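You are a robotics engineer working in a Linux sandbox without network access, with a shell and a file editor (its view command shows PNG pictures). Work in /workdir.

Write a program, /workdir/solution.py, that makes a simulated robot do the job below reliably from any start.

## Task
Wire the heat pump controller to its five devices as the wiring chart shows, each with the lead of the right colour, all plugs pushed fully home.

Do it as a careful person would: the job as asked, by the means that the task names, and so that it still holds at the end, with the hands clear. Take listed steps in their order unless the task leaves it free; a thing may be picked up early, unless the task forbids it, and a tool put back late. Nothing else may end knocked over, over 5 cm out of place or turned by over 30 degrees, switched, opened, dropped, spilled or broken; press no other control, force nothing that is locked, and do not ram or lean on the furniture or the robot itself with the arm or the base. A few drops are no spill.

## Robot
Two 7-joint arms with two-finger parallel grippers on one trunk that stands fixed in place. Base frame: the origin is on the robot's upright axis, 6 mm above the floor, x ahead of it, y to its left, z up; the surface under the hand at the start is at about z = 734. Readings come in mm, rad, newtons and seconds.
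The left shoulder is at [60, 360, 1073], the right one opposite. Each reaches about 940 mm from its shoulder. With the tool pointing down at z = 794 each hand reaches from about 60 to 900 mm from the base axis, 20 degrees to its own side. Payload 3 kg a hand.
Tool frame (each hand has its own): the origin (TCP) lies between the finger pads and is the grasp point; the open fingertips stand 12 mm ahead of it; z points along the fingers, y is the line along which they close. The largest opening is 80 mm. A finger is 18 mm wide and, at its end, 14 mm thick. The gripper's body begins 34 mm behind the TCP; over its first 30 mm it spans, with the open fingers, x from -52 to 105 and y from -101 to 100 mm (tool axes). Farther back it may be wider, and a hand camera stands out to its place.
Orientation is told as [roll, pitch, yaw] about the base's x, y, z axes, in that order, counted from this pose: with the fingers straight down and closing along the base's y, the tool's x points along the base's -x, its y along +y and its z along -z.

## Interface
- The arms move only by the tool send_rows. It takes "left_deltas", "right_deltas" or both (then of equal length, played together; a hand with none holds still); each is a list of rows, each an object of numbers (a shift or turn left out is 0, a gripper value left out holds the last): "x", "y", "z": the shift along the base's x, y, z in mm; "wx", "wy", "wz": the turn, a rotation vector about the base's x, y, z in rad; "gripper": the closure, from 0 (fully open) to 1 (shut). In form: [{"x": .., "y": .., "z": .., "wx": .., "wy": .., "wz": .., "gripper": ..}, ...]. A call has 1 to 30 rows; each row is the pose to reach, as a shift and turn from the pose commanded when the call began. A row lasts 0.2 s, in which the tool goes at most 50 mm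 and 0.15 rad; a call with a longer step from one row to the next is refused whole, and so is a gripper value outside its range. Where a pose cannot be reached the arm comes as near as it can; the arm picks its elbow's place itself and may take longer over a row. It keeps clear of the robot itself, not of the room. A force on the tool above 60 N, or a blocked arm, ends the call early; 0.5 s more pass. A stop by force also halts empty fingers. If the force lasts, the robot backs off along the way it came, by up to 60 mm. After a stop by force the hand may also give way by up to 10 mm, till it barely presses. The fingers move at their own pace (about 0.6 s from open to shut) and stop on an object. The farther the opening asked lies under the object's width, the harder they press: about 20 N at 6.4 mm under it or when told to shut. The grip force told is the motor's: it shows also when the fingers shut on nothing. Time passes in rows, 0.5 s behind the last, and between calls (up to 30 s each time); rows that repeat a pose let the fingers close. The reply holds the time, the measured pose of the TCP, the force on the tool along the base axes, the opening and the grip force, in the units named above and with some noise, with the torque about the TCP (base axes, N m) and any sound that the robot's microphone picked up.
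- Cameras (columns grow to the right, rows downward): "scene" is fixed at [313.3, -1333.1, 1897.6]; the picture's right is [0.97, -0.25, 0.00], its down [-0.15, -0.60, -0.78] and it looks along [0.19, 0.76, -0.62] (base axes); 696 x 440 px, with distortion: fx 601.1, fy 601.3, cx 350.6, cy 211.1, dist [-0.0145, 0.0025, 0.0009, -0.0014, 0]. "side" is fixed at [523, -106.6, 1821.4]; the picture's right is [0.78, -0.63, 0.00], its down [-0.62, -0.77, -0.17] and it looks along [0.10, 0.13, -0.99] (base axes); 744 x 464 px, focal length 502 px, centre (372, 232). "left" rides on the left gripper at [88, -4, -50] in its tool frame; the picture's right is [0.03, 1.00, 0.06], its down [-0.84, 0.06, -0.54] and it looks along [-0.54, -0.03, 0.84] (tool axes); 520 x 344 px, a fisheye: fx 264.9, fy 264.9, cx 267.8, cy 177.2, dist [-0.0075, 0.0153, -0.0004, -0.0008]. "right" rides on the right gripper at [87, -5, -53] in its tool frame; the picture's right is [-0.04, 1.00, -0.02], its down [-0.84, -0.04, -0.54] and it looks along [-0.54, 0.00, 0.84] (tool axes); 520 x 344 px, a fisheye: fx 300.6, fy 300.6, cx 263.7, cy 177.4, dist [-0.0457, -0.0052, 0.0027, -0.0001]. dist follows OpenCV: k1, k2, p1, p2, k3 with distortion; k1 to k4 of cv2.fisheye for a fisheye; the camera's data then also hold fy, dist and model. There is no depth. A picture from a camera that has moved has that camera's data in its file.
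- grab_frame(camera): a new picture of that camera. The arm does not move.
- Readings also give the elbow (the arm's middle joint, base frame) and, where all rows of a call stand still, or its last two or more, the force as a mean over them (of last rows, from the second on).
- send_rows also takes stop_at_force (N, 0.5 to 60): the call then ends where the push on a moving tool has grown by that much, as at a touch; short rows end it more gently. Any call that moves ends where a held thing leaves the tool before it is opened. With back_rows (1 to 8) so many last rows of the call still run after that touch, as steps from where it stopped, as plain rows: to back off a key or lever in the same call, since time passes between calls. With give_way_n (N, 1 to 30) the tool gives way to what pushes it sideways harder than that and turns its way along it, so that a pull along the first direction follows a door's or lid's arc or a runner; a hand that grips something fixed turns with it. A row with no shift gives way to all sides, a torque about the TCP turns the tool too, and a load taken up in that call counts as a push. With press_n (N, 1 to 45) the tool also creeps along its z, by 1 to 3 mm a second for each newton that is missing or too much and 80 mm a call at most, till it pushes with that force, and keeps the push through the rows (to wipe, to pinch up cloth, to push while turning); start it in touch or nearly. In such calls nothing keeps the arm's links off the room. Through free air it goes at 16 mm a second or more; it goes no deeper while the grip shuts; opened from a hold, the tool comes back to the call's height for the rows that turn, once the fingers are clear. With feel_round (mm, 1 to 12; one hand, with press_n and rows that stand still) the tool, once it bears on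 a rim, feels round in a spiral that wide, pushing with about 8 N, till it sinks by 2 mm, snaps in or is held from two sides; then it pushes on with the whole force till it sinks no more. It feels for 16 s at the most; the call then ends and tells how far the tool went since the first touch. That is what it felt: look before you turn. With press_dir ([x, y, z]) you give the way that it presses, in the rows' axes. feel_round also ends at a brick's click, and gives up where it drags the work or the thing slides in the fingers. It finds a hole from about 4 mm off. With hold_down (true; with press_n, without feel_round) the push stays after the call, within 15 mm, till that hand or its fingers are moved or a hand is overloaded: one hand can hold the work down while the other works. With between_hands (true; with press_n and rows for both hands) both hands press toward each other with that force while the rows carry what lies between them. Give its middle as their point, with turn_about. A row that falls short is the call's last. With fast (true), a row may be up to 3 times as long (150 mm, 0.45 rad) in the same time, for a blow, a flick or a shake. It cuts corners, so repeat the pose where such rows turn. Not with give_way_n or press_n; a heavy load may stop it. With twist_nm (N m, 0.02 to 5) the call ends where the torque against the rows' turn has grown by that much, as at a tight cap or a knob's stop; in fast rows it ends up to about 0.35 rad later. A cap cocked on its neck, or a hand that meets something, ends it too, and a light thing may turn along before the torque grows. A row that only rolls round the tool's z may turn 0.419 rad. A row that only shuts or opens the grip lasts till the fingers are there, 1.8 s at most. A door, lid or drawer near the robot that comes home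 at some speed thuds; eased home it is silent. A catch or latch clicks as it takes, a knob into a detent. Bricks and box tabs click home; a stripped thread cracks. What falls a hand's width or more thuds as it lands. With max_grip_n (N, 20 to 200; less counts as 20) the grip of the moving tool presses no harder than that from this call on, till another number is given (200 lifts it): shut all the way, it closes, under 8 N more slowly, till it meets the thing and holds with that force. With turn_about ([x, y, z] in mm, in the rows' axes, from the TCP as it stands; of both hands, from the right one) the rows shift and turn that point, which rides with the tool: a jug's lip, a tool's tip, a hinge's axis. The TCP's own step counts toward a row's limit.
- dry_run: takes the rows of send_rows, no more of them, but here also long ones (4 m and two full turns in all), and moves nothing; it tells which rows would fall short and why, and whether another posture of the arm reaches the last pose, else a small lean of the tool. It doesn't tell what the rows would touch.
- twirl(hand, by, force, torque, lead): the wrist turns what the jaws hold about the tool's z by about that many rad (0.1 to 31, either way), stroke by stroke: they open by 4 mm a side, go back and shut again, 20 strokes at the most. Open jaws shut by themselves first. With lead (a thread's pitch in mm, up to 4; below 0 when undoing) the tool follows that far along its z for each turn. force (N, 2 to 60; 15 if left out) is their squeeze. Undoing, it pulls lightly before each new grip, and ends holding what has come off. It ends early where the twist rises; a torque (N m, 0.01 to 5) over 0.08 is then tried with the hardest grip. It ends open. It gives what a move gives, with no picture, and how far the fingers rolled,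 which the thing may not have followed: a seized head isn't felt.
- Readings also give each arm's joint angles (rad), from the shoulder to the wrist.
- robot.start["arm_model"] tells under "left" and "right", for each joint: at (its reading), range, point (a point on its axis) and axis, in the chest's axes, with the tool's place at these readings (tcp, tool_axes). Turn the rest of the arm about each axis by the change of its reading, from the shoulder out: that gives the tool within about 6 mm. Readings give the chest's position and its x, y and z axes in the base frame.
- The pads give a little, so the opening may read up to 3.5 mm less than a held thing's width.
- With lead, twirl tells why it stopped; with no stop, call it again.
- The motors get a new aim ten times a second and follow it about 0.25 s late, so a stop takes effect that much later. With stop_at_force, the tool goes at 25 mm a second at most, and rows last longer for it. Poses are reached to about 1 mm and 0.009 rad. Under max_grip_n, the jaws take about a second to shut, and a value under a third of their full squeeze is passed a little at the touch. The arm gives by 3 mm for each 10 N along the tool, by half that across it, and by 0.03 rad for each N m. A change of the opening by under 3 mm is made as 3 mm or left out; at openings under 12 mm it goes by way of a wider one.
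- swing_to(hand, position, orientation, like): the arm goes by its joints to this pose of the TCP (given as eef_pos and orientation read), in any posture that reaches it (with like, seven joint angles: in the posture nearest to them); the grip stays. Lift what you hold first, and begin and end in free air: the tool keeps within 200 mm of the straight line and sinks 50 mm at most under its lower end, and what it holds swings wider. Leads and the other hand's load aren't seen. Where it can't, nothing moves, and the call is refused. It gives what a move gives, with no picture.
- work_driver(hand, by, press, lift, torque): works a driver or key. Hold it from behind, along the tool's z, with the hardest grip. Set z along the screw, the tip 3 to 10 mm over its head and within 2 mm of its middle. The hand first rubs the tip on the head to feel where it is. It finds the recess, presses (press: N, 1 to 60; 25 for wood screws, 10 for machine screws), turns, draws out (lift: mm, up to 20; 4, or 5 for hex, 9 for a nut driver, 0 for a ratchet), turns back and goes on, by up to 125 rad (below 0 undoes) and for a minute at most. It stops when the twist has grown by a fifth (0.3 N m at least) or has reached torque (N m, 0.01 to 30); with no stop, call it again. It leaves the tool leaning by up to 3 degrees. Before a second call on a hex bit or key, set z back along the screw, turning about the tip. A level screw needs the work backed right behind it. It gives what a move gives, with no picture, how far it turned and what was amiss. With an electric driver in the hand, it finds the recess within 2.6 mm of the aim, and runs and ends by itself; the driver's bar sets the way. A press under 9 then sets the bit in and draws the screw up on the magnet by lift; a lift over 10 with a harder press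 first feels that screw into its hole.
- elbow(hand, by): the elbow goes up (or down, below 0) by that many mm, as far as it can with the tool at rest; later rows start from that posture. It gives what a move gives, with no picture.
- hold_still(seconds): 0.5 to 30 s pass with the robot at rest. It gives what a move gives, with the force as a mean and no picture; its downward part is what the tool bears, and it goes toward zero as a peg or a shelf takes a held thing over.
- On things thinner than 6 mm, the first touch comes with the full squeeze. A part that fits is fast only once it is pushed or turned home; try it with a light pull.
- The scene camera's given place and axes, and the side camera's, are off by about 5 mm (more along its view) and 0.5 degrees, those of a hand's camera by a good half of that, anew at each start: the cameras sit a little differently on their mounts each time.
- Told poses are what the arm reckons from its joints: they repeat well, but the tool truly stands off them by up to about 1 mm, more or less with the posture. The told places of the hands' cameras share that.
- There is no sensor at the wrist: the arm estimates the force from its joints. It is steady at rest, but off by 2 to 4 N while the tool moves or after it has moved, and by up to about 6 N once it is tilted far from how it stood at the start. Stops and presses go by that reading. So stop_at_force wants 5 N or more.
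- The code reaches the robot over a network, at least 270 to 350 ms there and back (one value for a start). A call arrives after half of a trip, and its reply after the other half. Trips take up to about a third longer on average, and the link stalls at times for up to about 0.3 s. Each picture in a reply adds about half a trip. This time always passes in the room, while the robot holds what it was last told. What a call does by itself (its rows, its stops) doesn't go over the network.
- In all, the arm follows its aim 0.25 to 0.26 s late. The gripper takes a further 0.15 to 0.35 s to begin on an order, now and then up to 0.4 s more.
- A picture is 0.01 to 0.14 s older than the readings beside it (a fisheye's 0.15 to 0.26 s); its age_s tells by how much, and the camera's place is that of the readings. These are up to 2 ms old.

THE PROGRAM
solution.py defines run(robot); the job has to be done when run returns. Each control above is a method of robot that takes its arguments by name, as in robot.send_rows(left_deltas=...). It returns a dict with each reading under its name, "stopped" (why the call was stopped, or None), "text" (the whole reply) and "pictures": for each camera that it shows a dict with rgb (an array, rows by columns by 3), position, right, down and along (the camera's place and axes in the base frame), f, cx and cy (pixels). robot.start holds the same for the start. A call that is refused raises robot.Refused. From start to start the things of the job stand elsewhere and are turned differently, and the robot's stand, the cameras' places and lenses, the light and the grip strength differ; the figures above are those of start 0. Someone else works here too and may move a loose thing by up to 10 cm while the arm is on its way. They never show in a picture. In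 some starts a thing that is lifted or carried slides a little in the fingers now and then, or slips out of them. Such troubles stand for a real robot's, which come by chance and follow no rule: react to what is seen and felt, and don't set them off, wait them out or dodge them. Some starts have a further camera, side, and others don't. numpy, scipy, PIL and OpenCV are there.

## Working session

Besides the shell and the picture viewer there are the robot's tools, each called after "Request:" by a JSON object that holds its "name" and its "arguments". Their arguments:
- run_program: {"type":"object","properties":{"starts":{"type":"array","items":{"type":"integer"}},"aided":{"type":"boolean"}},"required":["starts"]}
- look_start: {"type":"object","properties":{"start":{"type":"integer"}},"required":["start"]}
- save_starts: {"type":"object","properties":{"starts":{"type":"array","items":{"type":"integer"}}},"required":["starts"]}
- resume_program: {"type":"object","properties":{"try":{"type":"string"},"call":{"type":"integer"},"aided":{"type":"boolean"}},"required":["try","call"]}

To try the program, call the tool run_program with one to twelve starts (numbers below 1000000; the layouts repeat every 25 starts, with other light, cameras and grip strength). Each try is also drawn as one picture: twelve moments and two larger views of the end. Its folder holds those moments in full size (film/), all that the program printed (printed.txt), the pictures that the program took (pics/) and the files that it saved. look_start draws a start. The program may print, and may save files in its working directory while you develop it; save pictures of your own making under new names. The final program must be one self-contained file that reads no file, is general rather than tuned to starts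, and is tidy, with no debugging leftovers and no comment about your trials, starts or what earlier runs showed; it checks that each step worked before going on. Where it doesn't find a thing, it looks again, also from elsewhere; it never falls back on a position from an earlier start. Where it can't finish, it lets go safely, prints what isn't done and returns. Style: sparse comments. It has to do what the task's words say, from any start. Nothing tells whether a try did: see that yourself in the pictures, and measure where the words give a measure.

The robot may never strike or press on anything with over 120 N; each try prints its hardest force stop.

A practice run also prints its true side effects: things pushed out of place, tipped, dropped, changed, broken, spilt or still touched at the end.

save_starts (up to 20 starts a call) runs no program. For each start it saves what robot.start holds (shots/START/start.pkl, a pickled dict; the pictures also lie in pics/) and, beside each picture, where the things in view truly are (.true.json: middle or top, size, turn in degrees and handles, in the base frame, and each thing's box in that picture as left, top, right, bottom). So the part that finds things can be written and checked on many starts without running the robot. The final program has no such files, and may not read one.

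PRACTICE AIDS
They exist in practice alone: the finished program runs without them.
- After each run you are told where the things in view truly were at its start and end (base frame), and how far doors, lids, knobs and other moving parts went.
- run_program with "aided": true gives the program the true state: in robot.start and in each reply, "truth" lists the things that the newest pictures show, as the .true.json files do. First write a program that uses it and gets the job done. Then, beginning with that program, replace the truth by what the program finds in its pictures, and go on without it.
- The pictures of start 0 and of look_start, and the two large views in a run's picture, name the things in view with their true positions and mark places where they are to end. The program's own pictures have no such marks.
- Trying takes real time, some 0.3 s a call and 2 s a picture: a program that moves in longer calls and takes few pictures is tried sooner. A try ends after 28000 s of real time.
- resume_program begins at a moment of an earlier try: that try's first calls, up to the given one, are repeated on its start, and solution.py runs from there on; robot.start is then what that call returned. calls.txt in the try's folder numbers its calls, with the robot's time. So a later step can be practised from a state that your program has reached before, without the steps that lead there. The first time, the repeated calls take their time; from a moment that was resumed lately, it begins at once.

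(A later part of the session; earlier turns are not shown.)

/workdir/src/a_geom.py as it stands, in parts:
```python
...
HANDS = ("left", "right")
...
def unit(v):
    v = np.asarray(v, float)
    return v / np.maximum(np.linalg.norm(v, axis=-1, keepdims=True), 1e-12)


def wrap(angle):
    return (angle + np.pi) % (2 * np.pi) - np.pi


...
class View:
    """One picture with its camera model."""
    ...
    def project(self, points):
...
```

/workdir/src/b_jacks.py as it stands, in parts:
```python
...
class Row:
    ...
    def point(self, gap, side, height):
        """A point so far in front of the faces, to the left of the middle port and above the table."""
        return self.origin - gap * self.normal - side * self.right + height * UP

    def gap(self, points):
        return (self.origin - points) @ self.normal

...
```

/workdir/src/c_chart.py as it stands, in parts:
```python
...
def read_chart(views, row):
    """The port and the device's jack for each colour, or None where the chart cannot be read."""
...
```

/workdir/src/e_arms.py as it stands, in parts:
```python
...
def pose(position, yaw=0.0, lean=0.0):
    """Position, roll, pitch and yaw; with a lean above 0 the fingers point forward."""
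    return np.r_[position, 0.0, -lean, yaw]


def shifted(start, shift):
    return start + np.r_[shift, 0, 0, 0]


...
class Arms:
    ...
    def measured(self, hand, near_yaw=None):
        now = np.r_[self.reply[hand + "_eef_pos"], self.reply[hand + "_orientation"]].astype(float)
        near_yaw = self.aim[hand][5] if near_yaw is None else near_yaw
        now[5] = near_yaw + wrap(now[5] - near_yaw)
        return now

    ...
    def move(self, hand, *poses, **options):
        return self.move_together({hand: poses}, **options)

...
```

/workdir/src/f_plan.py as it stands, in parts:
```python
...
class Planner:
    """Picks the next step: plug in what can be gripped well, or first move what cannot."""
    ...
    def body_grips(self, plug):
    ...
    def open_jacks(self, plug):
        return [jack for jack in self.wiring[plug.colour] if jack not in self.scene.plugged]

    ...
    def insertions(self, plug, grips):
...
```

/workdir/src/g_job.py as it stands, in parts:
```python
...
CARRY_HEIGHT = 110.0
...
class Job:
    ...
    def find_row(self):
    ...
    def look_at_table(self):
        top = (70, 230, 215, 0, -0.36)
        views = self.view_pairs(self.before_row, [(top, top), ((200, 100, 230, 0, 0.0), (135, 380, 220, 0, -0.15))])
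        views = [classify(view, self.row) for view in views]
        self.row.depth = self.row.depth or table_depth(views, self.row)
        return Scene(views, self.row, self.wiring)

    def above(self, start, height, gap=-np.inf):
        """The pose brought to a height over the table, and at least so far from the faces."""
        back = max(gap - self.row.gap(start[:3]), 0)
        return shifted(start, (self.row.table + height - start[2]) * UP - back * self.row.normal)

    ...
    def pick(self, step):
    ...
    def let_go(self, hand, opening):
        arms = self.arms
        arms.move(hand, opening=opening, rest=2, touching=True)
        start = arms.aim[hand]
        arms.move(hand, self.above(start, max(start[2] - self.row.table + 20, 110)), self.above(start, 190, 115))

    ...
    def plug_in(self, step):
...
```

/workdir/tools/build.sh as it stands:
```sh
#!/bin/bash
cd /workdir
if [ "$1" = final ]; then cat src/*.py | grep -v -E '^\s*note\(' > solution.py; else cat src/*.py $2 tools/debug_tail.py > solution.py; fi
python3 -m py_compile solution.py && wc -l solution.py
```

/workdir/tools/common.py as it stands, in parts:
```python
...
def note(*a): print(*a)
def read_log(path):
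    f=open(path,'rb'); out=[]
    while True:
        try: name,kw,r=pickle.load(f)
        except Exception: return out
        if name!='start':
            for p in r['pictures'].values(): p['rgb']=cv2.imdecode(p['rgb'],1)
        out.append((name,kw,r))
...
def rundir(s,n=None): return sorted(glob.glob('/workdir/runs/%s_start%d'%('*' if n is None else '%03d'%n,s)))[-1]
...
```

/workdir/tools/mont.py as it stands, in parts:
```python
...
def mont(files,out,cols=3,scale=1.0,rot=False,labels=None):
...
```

```bash
cd /workdir && cat src/b_jacks.py src/c_chart.py; cat tools/seq.py tools/inhand.py; ls runs | tail -30
```

```text
# ---------------------------------------------------------------- jacks

RING_OUTER, RING_INNER = 9.2, 4.6
PORT_PITCH = 48.0
JACK_HEIGHT = 43.7


def face_axes(yaw):
    """Inward normal and rightward axis of an upright face."""
    return direction(yaw), direction(yaw - np.pi / 2)


def ring_score(patch):
    """How much each pixel of a 1 mm grid looks like the middle of a gold ring with a dark core."""
    p = np.log(patch.astype(np.float32) + 12)
    light = cv2.GaussianBlur((p[..., 0] + p[..., 1]) / 2, (0, 0), 0.7)
    gold = light - cv2.GaussianBlur(p[..., 2], (0, 0), 0.7)
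    inner, outer = [], []
    for a in np.arange(8) * np.pi / 4:
        on, off = ((round(r * np.sin(a)), round(r * np.cos(a))) for r in (7.0, 12.0))
        inner.append(np.roll(light, on, (0, 1)) - light)
        outer.append(np.roll(gold, on, (0, 1)) - np.roll(gold, off, (0, 1)))
    inner, outer = np.sort(inner, 0)[1], np.sort(outer, 0)[1]
    return np.sqrt(np.clip(inner / 0.5, 0, 1) * np.clip(outer / 0.25, 0, 1))


def fit_ring(view, point, yaw, reach=6):
    """The ring near a point, in one picture: its middle pixel, or None."""
    normal, right = face_axes(yaw)
    sight = unit(point - view.pos)
    if sight @ normal < 0.3:
        return None
    span = np.arange(-reach - 14.0, reach + 15.0)
    score = ring_score(view.sample(grid(point, right, UP, span, span)))[14:-14, 14:-14]
    score = cv2.GaussianBlur(score, (0, 0), 0.8)
    j, i = np.unravel_index(score.argmax(), score.shape)
    if score[j, i] < 0.2:
        return None
    middle = point + (i - reach) * right + (j - reach) * UP
    corners = view.project(grid(middle, right, UP, [-12, 12], [-12, 12])).reshape(-1, 2)
    low, high = np.floor(corners.min(0)).astype(int), np.ceil(corners.max(0)).astype(int) + 1
    if low.min() < 0 or high[0] > view.width or high[1] > view.height:
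        return None
    pixels = np.stack(np.meshgrid(np.arange(low[0] - 3, high[0] + 3), np.arange(low[1] - 3, high[1] + 3)), -1)
    flat = (view.on_plane(pixels, middle, normal) - middle) @ np.stack([right, UP], 1)
    used = np.linalg.norm(flat, axis=-1)[3:-3, 3:-3] < 12.0
    seen = view.rgb[low[1]:high[1], low[0]:high[0]][used].astype(float)
    soft = 0.3 * np.linalg.norm(middle - view.pos) / view.focal[0]
    if len(seen) < 60:
        return None

    def misfit(q):
        r = np.linalg.norm(flat - q[:2], axis=-1)
        discs = [cv2.GaussianBlur(np.tanh((size * q[2] - r) / (2 * soft)), (7, 7), 0.6)[3:-3, 3:-3][used]
                 for size in (RING_OUTER, RING_INNER, 0.55 * RING_INNER)]
        basis = np.stack(discs + [np.ones(len(seen))], 1)
        return (seen - basis @ np.linalg.lstsq(basis, seen, rcond=None)[0]).ravel()

    fit = least_squares(misfit, [0, 0, 1.0], bounds=([-3, -3, 0.7], [3, 3, 1.3]), x_scale=[1, 1, 0.1], max_nfev=15)
    quality = 1 - (fit.fun ** 2).sum() / ((seen - seen.mean(0)) ** 2).sum()
    if quality < 0.82 or abs(fit.x[2] - 1) > 0.2:
        return None
    return view.project(middle + fit.x[0] * right + fit.x[1] * UP)


def spot_rings(view):
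    """Rings in one picture, as points whose distance is only a guess from their size."""
    spots = []
    for depth in 90 * 1.2 ** np.arange(10):
        ys = np.arange(-1.0, 1.0, 1 / (200 + depth)) * (200 + depth)
        zs = np.arange(700.0, 880.0) - view.pos[2]
        points = grid(view.pos + [depth, 0, 0], direction(np.pi / 2), UP, ys, zs)
        score = cv2.GaussianBlur(ring_score(view.sample(points)), (0, 0), 1.2)
        peaks = (score > 0.3) & (score == cv2.dilate(score, np.ones((15, 15))))
        spots += [(score[j, i], points[j, i]) for j, i in np.argwhere(peaks)]
    found = []
    for _, point in sorted(spots, key=lambda spot: -spot[0])[:80]:
        if all(unit(point - view.pos) @ unit(other - view.pos) < np.cos(0.02) for other in found):
            pixel = fit_ring(view, point, 0.0, 2)
            if pixel is not None:
                found.append(view.on_plane(pixel, point, direction(0)))
    return found


def find_jacks(views):
    """Rings on which several pictures agree and that stand in one row, from left to right."""
    spots = [(k, view.pos, point) for k, view in enumerate(views) for point in view.rings]
    if len(spots) < 4:
        return np.zeros((0, 3))
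    owner, origins, guesses = map(np.array, zip(*spots))
    rays, ranges = unit(guesses - origins), np.linalg.norm(guesses - origins, axis=1)
    offers = []
    for pair in map(list, itertools.combinations(range(len(spots)), 2)):
        if rays[pair[0]] @ rays[pair[1]] < np.cos(0.25) and np.linalg.norm(np.subtract(*guesses[pair])) < 120:
            point = meet(origins[pair], rays[pair])
            miss = np.linalg.norm(np.cross(point - origins, rays), axis=1)
            agree = (miss < 8) & (abs(np.linalg.norm(point - origins, axis=1) / ranges - 1) < 0.25)
            offers.append((len(set(owner[agree])) - miss[agree].sum() / 16, agree))
    taken, points = np.zeros(len(spots), bool), []
    for _, agree in sorted(offers, key=lambda offer: -offer[0]):
        if len(set(owner[agree])) >= 2 and not (agree & taken).any():
            taken |= agree
            point = meet(origins[agree], rays[agree])
            if all(np.linalg.norm(point - other) > 25 for other in points):
                points.append(point)
    points, best = np.reshape(points, (-1, 3)), np.zeros((0, 3))
    for a, b in itertools.combinations(points, 2):
        line = points[np.linalg.norm(np.cross(points - a, unit(b - a)), axis=1) < 15]
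        best = line if len(line) > len(best) else best
    return best[np.argsort(-best[:, 1])]


def row_yaw(jacks):
    return -float(np.arctan(np.polyfit(jacks[:, 1], jacks[:, 0], 1)[0]))


def calibrate(views, jacks):
    """Adjusts the jacks and the mounts of both hand cameras until all pictures agree."""
    yaw = row_yaw(jacks)
    sights = []
    for view in views:
        pixels = {j: fit_ring(view, jack, yaw, 8) for j, jack in enumerate(jacks)}
        seen = [j for j in pixels if pixels[j] is not None]
        if seen:
            sights.append((view, seen, np.array([pixels[j] for j in seen])))

    def misfit(q):
        mounts, points = dict(zip(HANDS, q[:12].reshape(2, 6))), q[12:].reshape(-1, 3)
        parts = [(view.remounted(mounts[view.hand]).project(points[seen]) - pixels).ravel() / 0.4
                 for view, seen, pixels in sights]
        return np.concatenate(parts + [q[:12] / np.tile([3, 3, 3, 6, 6, 6], 2), (points - jacks).ravel() / 30])

    q = least_squares(misfit, np.r_[np.zeros(12), jacks.ravel()], loss="soft_l1").x
    counts = np.bincount([j for _, seen, _ in sights for j in seen], minlength=len(jacks))
    return dict(zip(HANDS, q[:12].reshape(2, 6))), q[12:].reshape(-1, 3)[counts >= 3]


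class Row:
    """The line of jacks: the controller's ports and the devices beside it."""

    def __init__(self, jacks):
        self.jacks = jacks
        self.yaw = row_yaw(jacks)
        self.normal, self.right = face_axes(self.yaw)
        spans = np.linalg.norm(jacks[4:] - jacks[:-4], axis=1)
        first = int(spans.argmin())
        self.ports = list(range(first, first + 5))
        self.devices = [j for j in range(len(jacks)) if j not in self.ports]
        self.scale = float(np.clip(spans[first] / 4 / PORT_PITCH, 0.9, 1.1))
        self.table = float(jacks[:, 2].mean() - JACK_HEIGHT * self.scale)
        self.depth = None

    @property
    def origin(self):
        return np.r_[self.jacks[self.ports[2], :2], self.table]

    def point(self, gap, side, height):
        """A point so far in front of the faces, to the left of the middle port and above the table."""
        return self.origin - gap * self.normal - side * self.right + height * UP

    def gap(self, points):
        return (self.origin - points) @ self.normal

    def side(self, points):
        return (self.origin - points) @ self.right

    def clearance(self, points):
        """How far the points are from the controller and the devices; below 0 inside them."""
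        gap, side, height = self.gap(points), self.side(points), points[..., 2] - self.table
        blocks = [(0.0, 132, 92, 1), (700, 300, 250, -15), (-700, 300, 250, -15)]
        for middle in self.side(self.jacks[self.devices]):
            blocks += [(middle, 32, 78, 1), (middle, 38, 140, -28)]
        return np.min([np.maximum(np.maximum(gap - front, abs(side - middle) - half * self.scale),
                                  height - top * self.scale) for middle, half, top, front in blocks], 0)


# ---------------------------------------------------------------- chart

INK_HUES = {"red": 0, "yellow": 48, "green": 135, "blue": 220}


def label_pictures(views, row, middle, half_width, half_height):
    """A label on a face, seen straight on at 2 px a mm, from the pictures that show it largest."""
    xs, ys = (np.arange(-size, size, 0.5) * row.scale for size in (half_width, half_height))
    points, patches = grid(middle, row.right, -UP, xs, ys), []
    for view in views:
        corners = view.project(points[[0, 0, -1, -1], [0, -1, -1, 0]]).astype(np.float32)
        if (corners > 0).all() and (corners < [view.width, 0.66 * view.height]).all():
            patches.append((cv2.contourArea(corners), view.sample(points).astype(np.float32).max(-1)))
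    return [patch for _, patch in sorted(patches, key=lambda patch: -patch[0])[:3]]


def lettering(strip):
    """The white letters of a dark box, as dark letters with a narrow margin."""
    grey = strip.mean(-1)
    ground, ink = np.percentile(grey, [20, 97])
    rows, columns = np.nonzero(grey > (ground + ink) / 2 - 1e-3)
    letters = grey[rows.min():rows.max() + 1, columns.min():columns.max() + 1]
    return -np.pad(letters, len(letters) // 8, constant_values=ground)


def likeness(letters, patches):
    scores = [0.0, 0.0]
    for patch in patches:
        best = 0.0
        for height, stretch in itertools.product(range(14, len(patch) - 3), (0.97, 1.03)):
            width = round(height * stretch * letters.shape[1] / letters.shape[0])
            if max(width, height) > 0.35 * patch.shape[1] and width < patch.shape[1]:
                template = cv2.resize(letters, (width, height), interpolation=cv2.INTER_AREA)
                best = max(best, cv2.matchTemplate(patch, template, cv2.TM_CCOEFF_NORMED).max())
        scores.append(best)
    return np.mean(sorted(scores)[-2:])


def line_colour(strip):
    profile = np.median(strip, 1) / np.percentile(strip, 85, axis=(0, 1))
    ink = profile[np.argmax(np.ptp(profile, axis=1))]
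    if np.ptp(ink) < 0.12:
        return "white"
    hue = cv2.cvtColor(np.float32([[ink]]), cv2.COLOR_RGB2HSV)[0, 0, 0]
    return min(INK_HUES, key=lambda name: abs(wrap(np.radians(hue - INK_HUES[name]))))


def chart_lines(view, row):
    """Each line of the chart in one picture: its digit, the colour of its lead and its device name."""
    tops, digit, line, name = 6 + 35 * np.arange(5), (8, 45), (45, 226), (226, 352)
    layout = np.ones((178, 359), np.float32)
    for top, (left, right) in itertools.product(tops, (digit, name)):
        layout[top:top + 29, left:right] = 0
        layout[top + 5:top + 24, left + 11:right - 11] = 0.4
    xs, ys = np.arange(-330, 330, 0.5), np.arange(-180, 180, 0.5)
    rgb = view.sample(grid(row.point(-150, 0, 200), row.right, -direction(row.yaw, 1.14), xs, ys)).astype(np.float32)
    grey = cv2.blur(rgb.mean(-1), (3, 3))[::2, ::2].copy()
    matches = []
    for size in 1.03 ** np.arange(-8, 9):
        _, score, _, corner = cv2.minMaxLoc(cv2.matchTemplate(
            grey, cv2.resize(layout, None, fx=size, fy=size), cv2.TM_CCOEFF_NORMED))
        matches.append((score, size, corner))
    _, size, (x, y) = max(matches)
    try:
        score, warp = cv2.findTransformECC(layout, grey, np.float32([[size, 0, x], [0, size, y], [0, 0, 1]]),
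                                           cv2.MOTION_HOMOGRAPHY, (3, 60, 1e-5), None, 7)
    except cv2.error:
        return []
    if score < 0.5:
        return []
    double = np.diag([2.0, 2.0, 1.0])
    flat = cv2.warpPerspective(rgb, double @ np.linalg.inv(double @ warp), (2 * 359, 2 * 178))

    def cell(top, span):
        return flat[2 * top + 6:2 * top + 53, 2 * span[0] + 7:2 * span[1] - 7]

    return [(lettering(cell(top, digit)), line_colour(cell(top, line)), lettering(cell(top, name))) for top in tops]


def read_chart(views, row):
    """The port and the device's jack for each colour, or None where the chart cannot be read."""
    labels = ([label_pictures(views, row, row.jacks[j] + 27 * row.scale * UP, 13, 13) for j in row.ports],
              [label_pictures(views, row, row.jacks[j] + 21.5 * row.scale * UP, 28, 10) for j in row.devices])
    readings = []
    for view in sorted(views, key=lambda view: -view.axes[2, 2])[:2]:
        lines = chart_lines(view, row)
        if len({colour for _, colour, _ in lines}) == 5:
            digits, colours, names = zip(*lines)
            tables = [np.array([[likeness(letters, label) for label in shown] for letters in written])
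                      for written, shown in zip((digits, names), labels)]
            ports, devices = (linear_sum_assignment(-table)[1] for table in tables)
            score = min(tables[0][range(5), ports].mean(), tables[1][range(5), devices].mean())
            note('chart', colours, ports, devices, tables[0][range(5), ports], tables[1][range(5), devices], np.sort(tables[1])[:, -2])
            readings.append((score, {colour: (row.ports[port], row.devices[device])
                                     for colour, port, device in zip(colours, ports, devices)}))
    score, wiring = max(readings, key=lambda reading: reading[0], default=(0, None))
    return wiring if score > 0.62 else None
exec(open('/workdir/tools/common.py').read())
d=rundir(int(sys.argv[1])); Q=load_scenes(d)
a,b=(int(sys.argv[2]),int(sys.argv[3])+1) if len(sys.argv)>3 else (0,len(Q))
Q=Q[a:b]; cols=3 if len(Q)>4 else 2
mont([draw_step(r,sc,[st],1.5/cols) for r,sc,st,q in Q],sys.argv[4] if len(sys.argv)>4 else '/workdir/tmp/a.png',cols,1,labels=['%d call %d'%(a+i,q[3]['n']) for i,q in enumerate(Q)])
exec(open('/workdir/tools/common.py').read())
import re
ims=[];labs=[]
for s in map(int,sys.argv[1:]):
    d=rundir(s); L=read_log(d+'/log.pkl'); lines=open(d+'/out.txt').read().split('\n'); Q=load_scenes(d); row=Q[0][0]
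    for i,l in enumerate(lines):
        if 'inhand' in l:
            n=int(l[1:].split()[0]); st=[q for q in Q if q[3]['n']<n][-1][2]; h=st.grip.hand
            def rel(k,j):
                r=L[j][2]; tcp=np.array(r[h+'_eef_pos']); T=[p for p in true_plugs(L[k][2]['truth']) if p.colour==st.plug.colour]
                if not T: return None
                p=min(T,key=lambda p:np.linalg.norm(p.centre-tcp)); c=p.centre+4.5*p.axis-4.5*row.normal
                return np.r_[(c-tcp)@np.c_[row.normal,-row.right,UP],90-p.score,(c-row.jacks[st.jack])@np.c_[row.normal,-row.right,UP]].round(1)
            rest=' '.join(re.findall(r'(?:pushed|pressed) -?\d+\.\d|FAILED|snap(?=\'\] \d)',' '.join(lines[i+1:i+7]).split('jackfit')[0]))
            print(s,n,st.plug.colour[0],st.jack,'op%.0f'%st.grip.opening,'nom %.1f'%((st.plug.centre-st.grip.point)@st.plug.axis+np.linalg.norm((st.grip.point-st.grip.pose[:3])[:2])),rel(n,n-1),rel(n+3,n+3),rest)
            ims.append(L[n][2]['pictures'][h]['rgb'][150:,170:370]); labs.append('%d %d'%(s,n))
mont(ims,'/workdir/tmp/a.png',8,1,labels=labs)
003_start0
004_start0
005_start0
005_start10
005_start14
005_start18
005_start20
005_start3
005_start7
005_start8
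006_start3
007_start3
008_start3
009_start0
009_start10
009_start11
009_start13
009_start14
009_start16
009_start2
009_start22
009_start23
009_start24
009_start31
009_start8
010_start0
010_start23
010_start31
```

View /workdir/start0/pics/000_side.png

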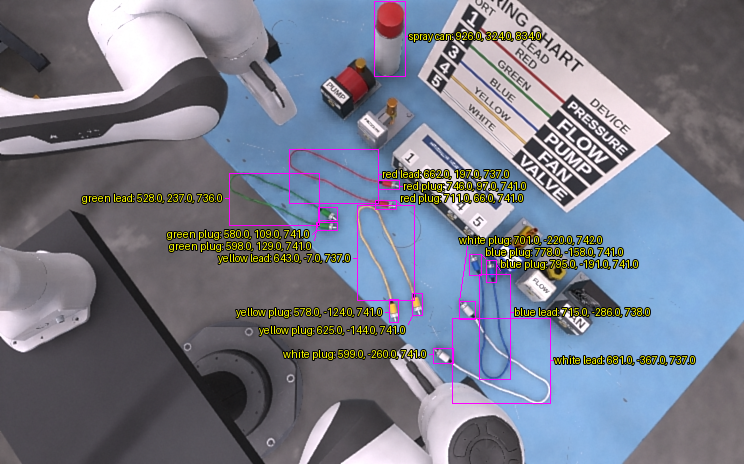

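```bash
cd /workdir && cat tmp/v8.py && python3 tools/seq.py 0 0 8
```

```text
exec(open('tools/common.py').read())
_n=note
def note(*a):
    if a[0]=='jackfit': JF.extend(x[0] for x in a[2])
    else: _n(*a)
JF=[]
S=pickle.load(open('tmp/survey.pkl','rb'))
W={'red': (2, 1), 'green': (3, 8), 'blue': (4, 0), 'yellow': (5, 9), 'white': (6, 7)}
ims=[]
for s in S:
    row,sv,tv,tr=S[s]
    for v in tv: v.opening=80; classify(v,row)
    row.depth=table_depth(tv,row); sc=Scene(tv,row,W); t=time.time()
    pl=Planner(row,W,sc,[]); steps=[pl.best_step(p) for p in sc.loose]
    print(s,row.depth,len(sc.loose),'%.1fs'%(time.time()-t),' '.join('-' if s is None else '%s%s%s%.1f'%(s.plug.colour[0],'I' if s.jack is not None else 'D' if s.grip.length else 'C',s.grip.hand[0],s.cost) for s in steps))
    ims.append(draw_step(row,sc,steps,0.78))
    for v in tv: v.layers=None
print(max(JF))
mont(ims,'tmp/a.png',2,1,labels=[str(s) for s in S])
```

View /workdir/tmp/a.png

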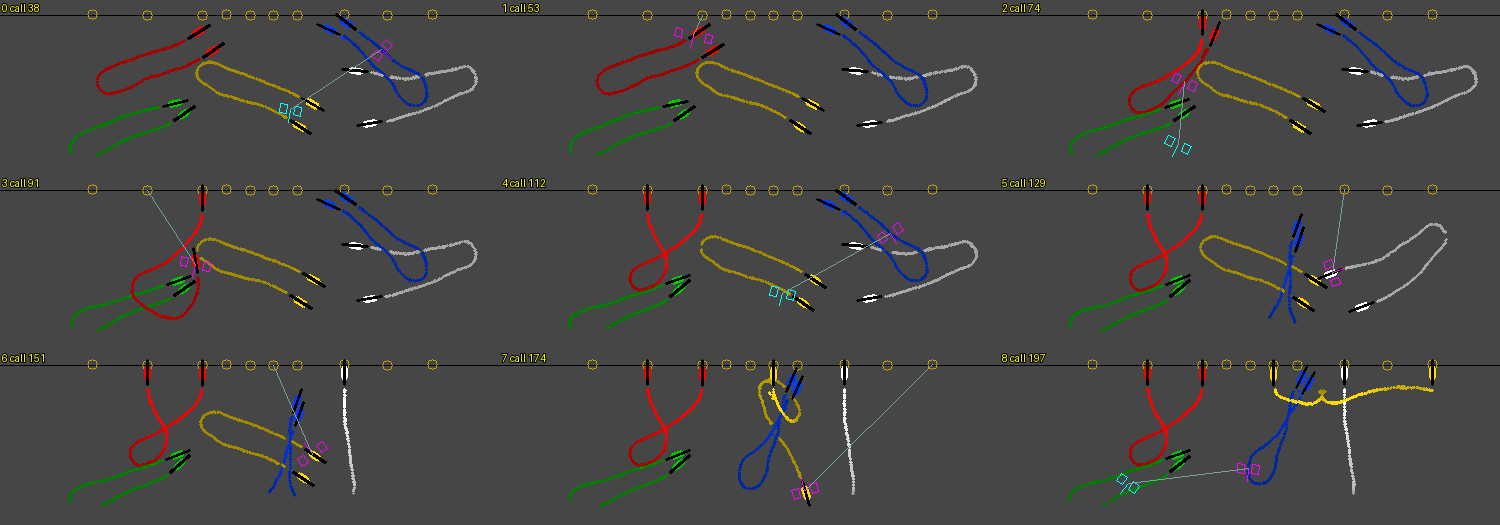

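```bash
cd /workdir
cat > tmp/w1.py <<'E'
exec(open('tools/common.py').read())
L=read_log(rundir(0)+'/log.pkl')
for k in range(54,70):
    n,kw,r=L[k]
    print(k,n,r.get('time_s'),[(t['name'],np.round(t['centre'])) for t in r.get('truth',[]) if t['name'].startswith('red')])
print([t for t in L[0][2]['truth'] if t['name'].startswith('red')])
print(L[60][2]['text'])
E
python3 tmp/w1.py; grep -E 'STEP|FAILED' runs/010_start0/out.txt | head -12
```

```text
54 send_rows 85.3 [('red lead', array([662., 197., 737.])), ('red plug', array([711.,  66., 741.])), ('red plug', array([746.,  97., 741.]))]
55 grab_frame None [('red lead', array([662., 197., 737.])), ('red plug', array([711.,  66., 741.])), ('red plug', array([746.,  97., 741.]))]
56 send_rows 87.4 [('red lead', array([662., 197., 737.])), ('red plug', array([711.,  66., 741.])), ('red plug', array([746.,  97., 741.]))]
57 send_rows 89.2 [('red lead', array([662., 197., 737.])), ('red plug', array([711.,  66., 741.])), ('red plug', array([746.,  97., 741.]))]
58 send_rows 91.2 [('red lead', array([656., 184., 737.])), ('red plug', array([712.,  64., 741.])), ('red plug', array([756., 105., 741.]))]
59 send_rows 94.8 [('red lead', array([639., 148., 746.])), ('red plug', array([743.,  68., 741.])), ('red plug', array([745.,  91., 778.]))]
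60 grab_frame None [('red lead', array([639., 148., 746.])), ('red plug', array([743.,  68., 741.])), ('red plug', array([745.,  91., 778.]))]
61 send_rows 96.8 [('red lead', array([642., 146., 746.])), ('red plug', array([743.,  68., 741.])), ('red plug', array([755.,  92., 777.]))]
62 send_rows 98.5 [('red lead', array([643., 145., 745.])), ('red plug', array([743.,  68., 741.])), ('red plug', array([756.,  91., 778.]))]
63 send_rows 105.2 [('red lead', array([646., 142., 746.])), ('red plug', array([746.,  67., 741.])), ('red plug', array([765.,  94., 778.]))]
64 send_rows 107.2 [('red lead', array([646., 142., 746.])), ('red plug', array([746.,  67., 741.])), ('red plug', array([765.,  94., 778.]))]
65 send_rows 109.2 [('red lead', array([646., 142., 746.])), ('red plug', array([746.,  67., 741.])), ('red plug', array([765.,  94., 778.]))]
66 send_rows 112.4 [('red lead', array([646., 142., 746.])), ('red plug', array([746.,  67., 741.])), ('red plug', array([765.,  94., 778.]))]
67 grab_frame None [('red lead', array([646., 142., 746.])), ('red plug', array([746.,  67., 741.])), ('red plug', array([765.,  94., 778.]))]
68 grab_frame None [('red lead', array([646., 142., 746.])), ('red plug', array([746.,  67., 741.])), ('red plug', array([765.,  94., 778.]))]
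69 send_rows 115.5 [('red lead', array([646., 142., 746.])), ('red plug', array([746.,  67., 741.])), ('red plug', array([765.,  94., 778.]))]
[{'name': 'red lead', 'centre': [662.0, 197.0, 737.0], 'corners': [[698.0, 83.0, 741.0], [733.0, 114.0, 741.0], [635.0, 290.0, 736.0], [604.0, 275.0, 736.0]], 'top_z': 741.0}, {'name': 'red plug', 'centre': [711.0, 66.0, 741.0], 'size': [14.0, 14.0, 47.0], 'yaw': -142.0, 'tilt': 90, 'foot_top_z': [734.0, 748.0]}, {'name': 'red plug', 'centre': [746.0, 97.0, 741.0], 'size': [14.0, 14.0, 47.0], 'yaw': -142.0, 'tilt': 90, 'foot_top_z': [734.0, 748.0]}]
taken
[38 16s] STEP 0 t=56 in 0 loose 10 blue at gap 17 side -196 h 7 hd 53 rise 0.00 right drag 86 cost 0.7/3.0 open 15 lean 0.30
[44 16s]   FAILED
[53 18s] STEP 1 t=79 in 0 loose 10 red at gap 36 side 105 h 7 hd -56 rise 0.00 left jack 2 cost 2.5/2.7 open 47 lean 0.34
[74 22s] STEP 2 t=119 in 1 loose 9 red at gap 42 side 72 h 8 hd -21 rise 0.00 left drag 110 cost 1.2/4.1 open 22 lean 0.30
[91 25s] STEP 3 t=148 in 1 loose 9 red at gap 146 side 109 h 8 hd 9 rise 0.00 left jack 1 cost 1.3/1.3 open 33 lean 0.34
[112 27s] STEP 4 t=184 in 2 loose 8 blue at gap 18 side -195 h 7 hd 53 rise 0.00 right drag 110 cost 0.7/2.9 open 22 lean -0.00
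[129 30s] STEP 5 t=214 in 2 loose 8 white at gap 167 side -164 h 7 hd 112 rise 0.00 right jack 7 cost 0.5/1.0 open 24 lean 0.18
[151 32s] STEP 6 t=255 in 3 loose 6 yellow at gap 180 side -127 h 7 hd -123 rise 0.00 right jack 5 cost 1.0/1.6 open 33 lean 0.18
[174 35s] STEP 7 t=303 in 4 loose 5 yellow at gap 253 side -111 h 8 hd -162 rise 0.00 right jack 9 cost 0.6/0.6 open 24 lean 0.18
[197 37s] STEP 8 t=350 in 5 loose 4 blue at gap 27 side -102 h 8 hd -29 rise 0.00 right drag 218 cost 1.2/4.3 open 15 lean -0.00
[214 39s] STEP 9 t=380 in 5 loose 4 green at gap 181 side 148 h 6 hd -70 rise 0.00 left drag 134 cost 0.7/2.6 open 15 lean -0.00
[231 42s] STEP 10 t=410 in 5 loose 4 green at gap 144 side 283 h 7 hd -106 rise 0.00 left drag 38 cost 0.3/1.8 open 15 lean -0.00
```

```bash
cd /workdir && cat > tmp/exp1.py <<'E'


def _tell(job, hand, colour, label):
    row=job.row; F=lambda p:np.round([row.gap(np.array(p)),row.side(np.array(p)),p[2]-row.table]).astype(int).tolist()
    tcp=job.arms.measured(hand); out=[]
    for t in job.arms.reply.get('truth',[]):
        if t['name']==colour+' plug' and np.linalg.norm(t['centre']-tcp[:3])>20: out+=['B',F(t['centre']),int(np.degrees(wrap(np.radians(t['yaw']+90)-row.yaw))),t['tilt']]
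        if t['name']==colour+' lead': out+=['L',F(t['centre']),[F(c) for c in t.get('corners',[])]]
    print('   ',label,F(tcp[:3]),int(np.degrees(tcp[5]-row.yaw)),*out,flush=True)

def _work(self):
    views=self.find_row(); self.wiring=read_chart(views,self.row); row=self.row; arms=self.arms
    for trial in range(4):
        scene=self.look_at_table(); pl=Planner(row,self.wiring,scene,[])
        steps=[s for p in scene.loose if len(pl.open_jacks(p))==2 for s in pl.insertions(p,pl.body_grips(p))]
        step=min(steps,key=lambda s:s.cost,default=None)
        note('scene',self,scene,step)
        if step is None or trial==3: break
        hand=step.grip.hand; c=step.plug.colour; idle=HANDS[1-HANDS.index(hand)]
        if not self.pick(step):
            self.let_go(hand,30); continue
        _tell(self,hand,c,'grip')
        path=scene.path(step.plug); way=unit((path[min(len(path)-1,30)]-step.plug.centre)*[1,1,0])
        s=arms.aim[hand]
        for h,d in ((80,15),(170,55),(250,90),(300,100),(350,100),(400,100)):
            arms.move(hand,self.above(shifted(s,d*way),h),step=30,rest=2); _tell(self,hand,c,'up')
        side=row.side(row.jacks[step.jack]); lean=-step.grip.pose[4]; G=(60,130,200)[trial]
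        at=lambda g,h:pose(row.point(g,side,h),row.yaw,lean)
        arms.move(hand,at(G,380),step=25,rest=2); _tell(self,hand,c,'turned')
        arms.move(hand,rest=3); _tell(self,hand,c,'still')
        arms.robot.grab_frame(camera='scene')
        for g,h in ((G,300),(G,250),(G,200),(G,150),(G,110),(80,95)):
            arms.move(hand,at(g,h),step=25,rest=1); _tell(self,hand,c,'down')
            if h==200: arms.robot.grab_frame(camera='scene')
        self.lift=lambda hand:[]
        global CARRY_HEIGHT
        keep=self.above; self.above=lambda st,h,g=-np.inf:keep(st,min(h,85),60)
        self.plug_in(step); _tell(self,hand,c,'in')
        del self.above
        self.let_go(hand,26)
Job.work=_work
E
tools/build.sh debug tmp/exp1.py
```

```text
1240 solution.py
```

Request:
{"name": "run_program", "arguments": {"starts": [0,8,13], "aided": true}}

```text
start 0: the program ran to its end; ended at 254 s after 152 calls; force stops 0; side effects: none; picture: runs/011_start0/film.png
truly, at the start (base frame, mm): green lead middle [528.0, 237.0, 736.0]; green plug middle [580.0, 109.0, 741.0], turned -139.0 degrees; green plug middle [598.0, 129.0, 741.0], turned -162.0 degrees; red lead middle [662.0, 197.0, 737.0]; red plug middle [711.0, 66.0, 741.0], turned -142.0 degrees; red plug middle [746.0, 97.0, 741.0], turned -142.0 degrees; yellow lead middle [643.0, -7.0, 737.0]; yellow plug middle [578.0, -124.0, 741.0], turned 153.0 degrees; yellow plug middle [625.0, -144.0, 741.0], turned 157.0 degrees; blue lead middle [715.0, -286.0, 738.0]; blue plug middle [778.0, -158.0, 741.0], turned -18.0 degrees; blue plug middle [795.0, -191.0, 741.0], turned -30.0 degrees; white lead middle [681.0, -367.0, 737.0]; white plug middle [599.0, -260.0, 741.0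], turned 14.0 degrees; white plug middle [701.0, -220.0, 742.0], turned 3.0 degrees; spray can middle [926.0, 324.0, 834.0], turned 134.0 degrees
truly, at the end (base frame, mm): green lead middle [528.0, 237.0, 736.0]; green plug middle [580.0, 109.0, 741.0], turned -139.0 degrees; green plug middle [598.0, 129.0, 741.0], turned -162.0 degrees; red lead middle [618.0, 84.0, 749.0]; red plug middle [765.0, 94.0, 777.0], turned -84.0 degrees; red plug middle [729.0, 124.0, 741.0], turned -79.0 degrees; yellow lead middle [594.0, -71.0, 686.0]; yellow plug middle [780.0, -49.0, 777.0], turned -84.0 degrees; yellow plug middle [543.0, -69.0, 483.0], turned 11.0 degrees; blue lead middle [735.0, -300.0, 737.0]; blue plug middle [777.0, -168.0, 741.0], turned -10.0 degrees; blue plug middle [792.0, -187.0, 741.0], turned -26.0 degrees; white lead middle [609.0, -209.0, 687.0]; white plug middle [559.0, -209.0, 486.0], turned 13.0 degrees; white plug middle [795.0, -190.0, 777.0], turned -84.0 degrees

start 8: the program ran to its end; ended at 285 s after 154 calls; force stops 0; side effects: none; picture: runs/011_start8/film.png
truly, at the start (base frame, mm): green lead middle [664.0, 385.0, 746.0]; green plug middle [599.0, 275.0, 750.0], turned 160.0 degrees; green plug middle [609.0, 258.0, 750.0], turned 144.0 degrees; red lead middle [782.0, 160.0, 777.0]; red plug middle [705.0, 64.0, 750.0], turned 144.0 degrees; red plug middle [740.0, 38.0, 750.0], turned 144.0 degrees; yellow lead middle [671.0, 149.0, 746.0]; yellow plug middle [626.0, 20.0, 750.0], turned 156.0 degrees; yellow plug middle [647.0, 20.0, 750.0], turned 164.0 degrees; blue lead middle [720.0, -215.0, 747.0]; blue plug middle [691.0, -109.0, 750.0], turned -31.0 degrees; blue plug middle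 [739.0, -63.0, 750.0], turned 4.0 degrees; white lead middle [657.0, -227.0, 746.0]; white plug middle [608.0, -89.0, 750.0], turned 7.0 degrees; white plug middle [632.0, -114.0, 750.0], turned 32.0 degrees
truly, at the end (base frame, mm): green lead middle [664.0, 385.0, 746.0]; green plug middle [599.0, 275.0, 750.0], turned 160.0 degrees; green plug middle [609.0, 258.0, 750.0], turned 144.0 degrees; red lead middle [783.0, 163.0, 776.0]; red plug middle [705.0, 64.0, 750.0], turned 144.0 degrees; red plug middle [740.0, 45.0, 750.0], turned 141.0 degrees; yellow lead middle [671.0, 149.0, 746.0]; yellow plug middle [626.0, 20.0, 750.0], turned 156.0 degrees; yellow plug middle [647.0, 20.0, 750.0], turned 164.0 degrees; blue lead middle [613.0, 16.0, 752.0]; blue plug middle [730.0, 10.0, 751.0], turned -128.0 degrees; blue plug middle [749.0, 7.0, 762.0], turned -74.0 degrees; white lead middle [577.0, -92.0, 678.0]; white plug middle [538.0, -95.0, 474.0], turned 3.0 degrees; white plug middle [752.0, -91.0, 750.0], turned -118.0 degrees

start 13: the program ran to its end; ended at 280 s after 151 calls; force stops 0; side effects: none; picture: runs/011_start13/film.png
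truly, at the start (base frame, mm): green lead middle [596.0, 414.0, 739.0]; green plug middle [585.0, 268.0, 745.0], turned -158.0 degrees; green plug middle [697.0, 309.0, 745.0], turned -167.0 degrees; red lead middle [739.0, 218.0, 741.0]; red plug middle [686.0, 92.0, 745.0], turned 166.0 degrees; red plug middle [728.0, 82.0, 745.0], turned 166.0 degrees; yellow lead middle [649.0, 58.0, 741.0]; yellow plug middle [589.0, -47.0, 745.0], turned 155.0 degrees; yellow plug middle [627.0, -88.0, 745.0], turned 147.0 degrees; blue lead middle [723.0, -217.0, 741.0]; blue plug middle [696.0, -81.0, 745.0], turned 29.0 degrees; blue plug middle [766.0, -94.0, 745.0], turned -27.0 degrees; white lead middle [641.0, -251.0, 741.0]; white plug middle [562.0, -126.0, 745.0], turned 31.0 degrees; white plug middle [649.0, -123.0, 745.0], turned 29.0 degrees
truly, at the end (base frame, mm): green lead middle [613.0, 69.0, 754.0]; green plug middle [778.0, 76.0, 783.0], turned 11.0 degrees; green plug middle [683.0, 55.0, 745.0], turned -126.0 degrees; red lead middle [739.0, 218.0, 741.0]; red plug middle [683.0, 93.0, 745.0], turned 164.0 degrees; red plug middle [727.0, 82.0, 745.0], turned 164.0 degrees; yellow lead middle [638.0, 54.0, 741.0]; yellow plug middle [581.0, -60.0, 745.0], turned 164.0 degrees; yellow plug middle [627.0, -88.0, 745.0], turned 147.0 degrees; blue lead middle [723.0, -217.0, 741.0]; blue plug middle [696.0, -81.0, 745.0], turned 29.0 degrees; blue plug middle [766.0, -94.0, 745.0], turned -27.0 degrees; white lead middle [691.0, -208.0, 750.0]; white plug middle [564.0, -149.0, 745.0], turned -100.0 degrees; white plug middle [757.0, -163.0, 783.0], turned -94.0 degrees; spray can middle [867.0, -471.0, 838.0], turned -146.0 degrees
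```

```bash
cd /workdir; grep -v -E 'jackfit|chart|pre-grasp|gripped|inhand|  down \[ ?-?[0-9]\.' runs/011_start0/out.txt | sed 's/\[\[.*//' | cut -c1-170
```

```text
[38 15s] STEP 0 t=56 in 0 loose 10 white at gap 112 side -215 h 8 hd 85 rise 0.00 right jack 7 cost 0.4/0.8 open 24 lean 0.18
    grip [112, -217, 15] 85 L [147, -354, 3] 
    up [112, -232, 80] 85 L [148, -358, 17] 
    up [111, -271, 170] 85 L [144, -366, 50] 
    up [110, -307, 250] 85 L [143, -372, 95] 
    up [110, -317, 300] 85 L [144, -369, 127] 
    up [110, -317, 350] 85 L [143, -361, 166] 
    up [110, -317, 400] 85 L [142, -354, 205] 
    turned [60, -190, 380] 0 L [121, -214, 196] 
    still [60, -190, 380] 0 L [122, -211, 195] 
    down [60, -190, 300] 0 L [109, -197, 128] 
    down [60, -190, 250] 0 L [115, -196, 91] 
    down [60, -190, 200] 0 L [211, -195, 26] 
    down [60, -190, 150] 0 L [205, -193, -14] 
    down [60, -190, 110] 0 L [211, -192, -39] 
    down [80, -190, 95] 0 L [227, -192, -54] 
      [63] ['heard: snap']
[63 15s]   pushed -0.19405130487200403 [-12.7  -4.4   1.3] ['snap']
[64 15s]   pressed 4.653221595172098 [-19.57  -5.73   1.71] ['snap'] 13.3
    in [17, -190, 50] 0 L [202, -189, -47] 
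[75 17s] STEP 1 t=118 in 1 loose 8 red at gap 74 side 77 h 7 hd -57 rise 0.00 left jack 2 cost 1.1/1.3 open 39 lean 0.18
    grip [77, 82, 15] -24 L [127, 193, 3] 
    up [83, 96, 80] -24 L [130, 196, 20] 
    up [99, 131, 170] -24 L [148, 192, 49] 
    up [113, 163, 250] -24 L [156, 192, 93] 
    up [117, 173, 300] -24 L [156, 192, 131] 
    up [117, 172, 350] -24 L [154, 186, 170] 
    up [116, 173, 400] -24 L [151, 179, 207] 
    turned [130, 96, 380] 0 L [180, 101, 194] 
    still [130, 96, 380] 0 L [180, 103, 194] 
    down [129, 96, 300] 0 L [201, 100, 138] 
    down [129, 96, 250] 0 L [208, 102, 98] 
    down [130, 96, 201] 0 L [212, 104, 70] 
    down [130, 95, 150] 0 L [213, 107, 40] 
    down [130, 95, 110] 0 L [213, 112, 20] 
    down [80, 96, 94] 0 L [196, 102, 22] 
      [100] ['heard: snap']
[100 17s]   pushed -0.8114968239468066 [-11.3   0.7   0. ] ['snap']
[101 17s]   pressed 7.238859833644522 [-19.12   1.59   0.1 ] ['snap'] 13.6
    in [18, 95, 50] 0 L [162, 101, 15] 
[112 19s] STEP 2 t=177 in 2 loose 7 yellow at gap 229 side -113 h 7 hd -121 rise 0.00 right jack 5 cost 1.0/1.7 open 33 lean 0.18
    grip [226, -109, 15] 217 L [150, -16, 3] 
    up [220, -96, 80] 217 L [149, -11, 20] 
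    up [205, -59, 170] 217 L [137, -5, 51] 
    up [190, -27, 250] 217 L [132, 1, 97] 
    up [186, -18, 300] 217 L [139, 2, 127] 
    up [187, -18, 350] 217 L [143, 1, 167] 
    up [186, -18, 400] 217 L [143, 10, 207] 
    turned [200, -48, 380] 0 L [250, -80, 167] 
    still [200, -48, 380] 0 L [253, -35, 165] 
    down [200, -47, 300] 0 L [250, -67, 85] 
    down [200, -48, 250] 0 L [252, -55, 34] 
    down [200, -48, 200] 0 L [251, -42, -15] 
    down [200, -48, 150] 0 L [253, -69, -65] 
    down [200, -48, 110] 0 L [252, -66, -105] 
    down [80, -48, 95] 0 L [226, -54, -55] 
      [139] ['heard: snap', "stopped in row 7 (right hand): the force on the tool changed by as much as was asked; the commanded pose now lies on the row's line, as far a
[139 19s]   pushed -1.1150001053556422 [-1.8 -1.4 -2.7] ['snap']
[140 19s]   pressed 4.904109209958877 [-18.05  -7.08   0.61] ['snap'] 13.3
    in [19, -48, 50] 0 L [202, -50, -48] 
[151 21s] STEP 3 t=248 in 3 loose 5 green at gap 178 side 153 h 7 hd -78 rise 0.00 left jack 3 cost 1.2/1.8 open 33 lean 0.18
```

```bash
cd /workdir && cat > tmp/w2.py <<'E'
exec(open('tools/common.py').read())
ims=[];labs=[]
for s in (0,8,13):
    L=read_log(rundir(s)+'/log.pkl')
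    for k,(n,kw,r) in enumerate(L):
        if kw.get('camera')=='scene':
            v=View(r['pictures']['scene']); q=L[k-1][2]; h=max(HANDS,key=lambda h:q[h+'_eef_pos'][0]); c=v.project(np.array(q[h+'_eef_pos'])-[0,0,130]).astype(int)
            im=np.pad(v.rgb,((120,120),(120,120),(0,0)))[c[1]+30:c[1]+210,c[0]+40:c[0]+200]
            ims.append(im); labs.append('%d %d'%(s,k))
mont(ims,'tmp/a.png',6,1.6,labels=labs)
E
python3 tmp/w2.py
```

```text
(no output)
```

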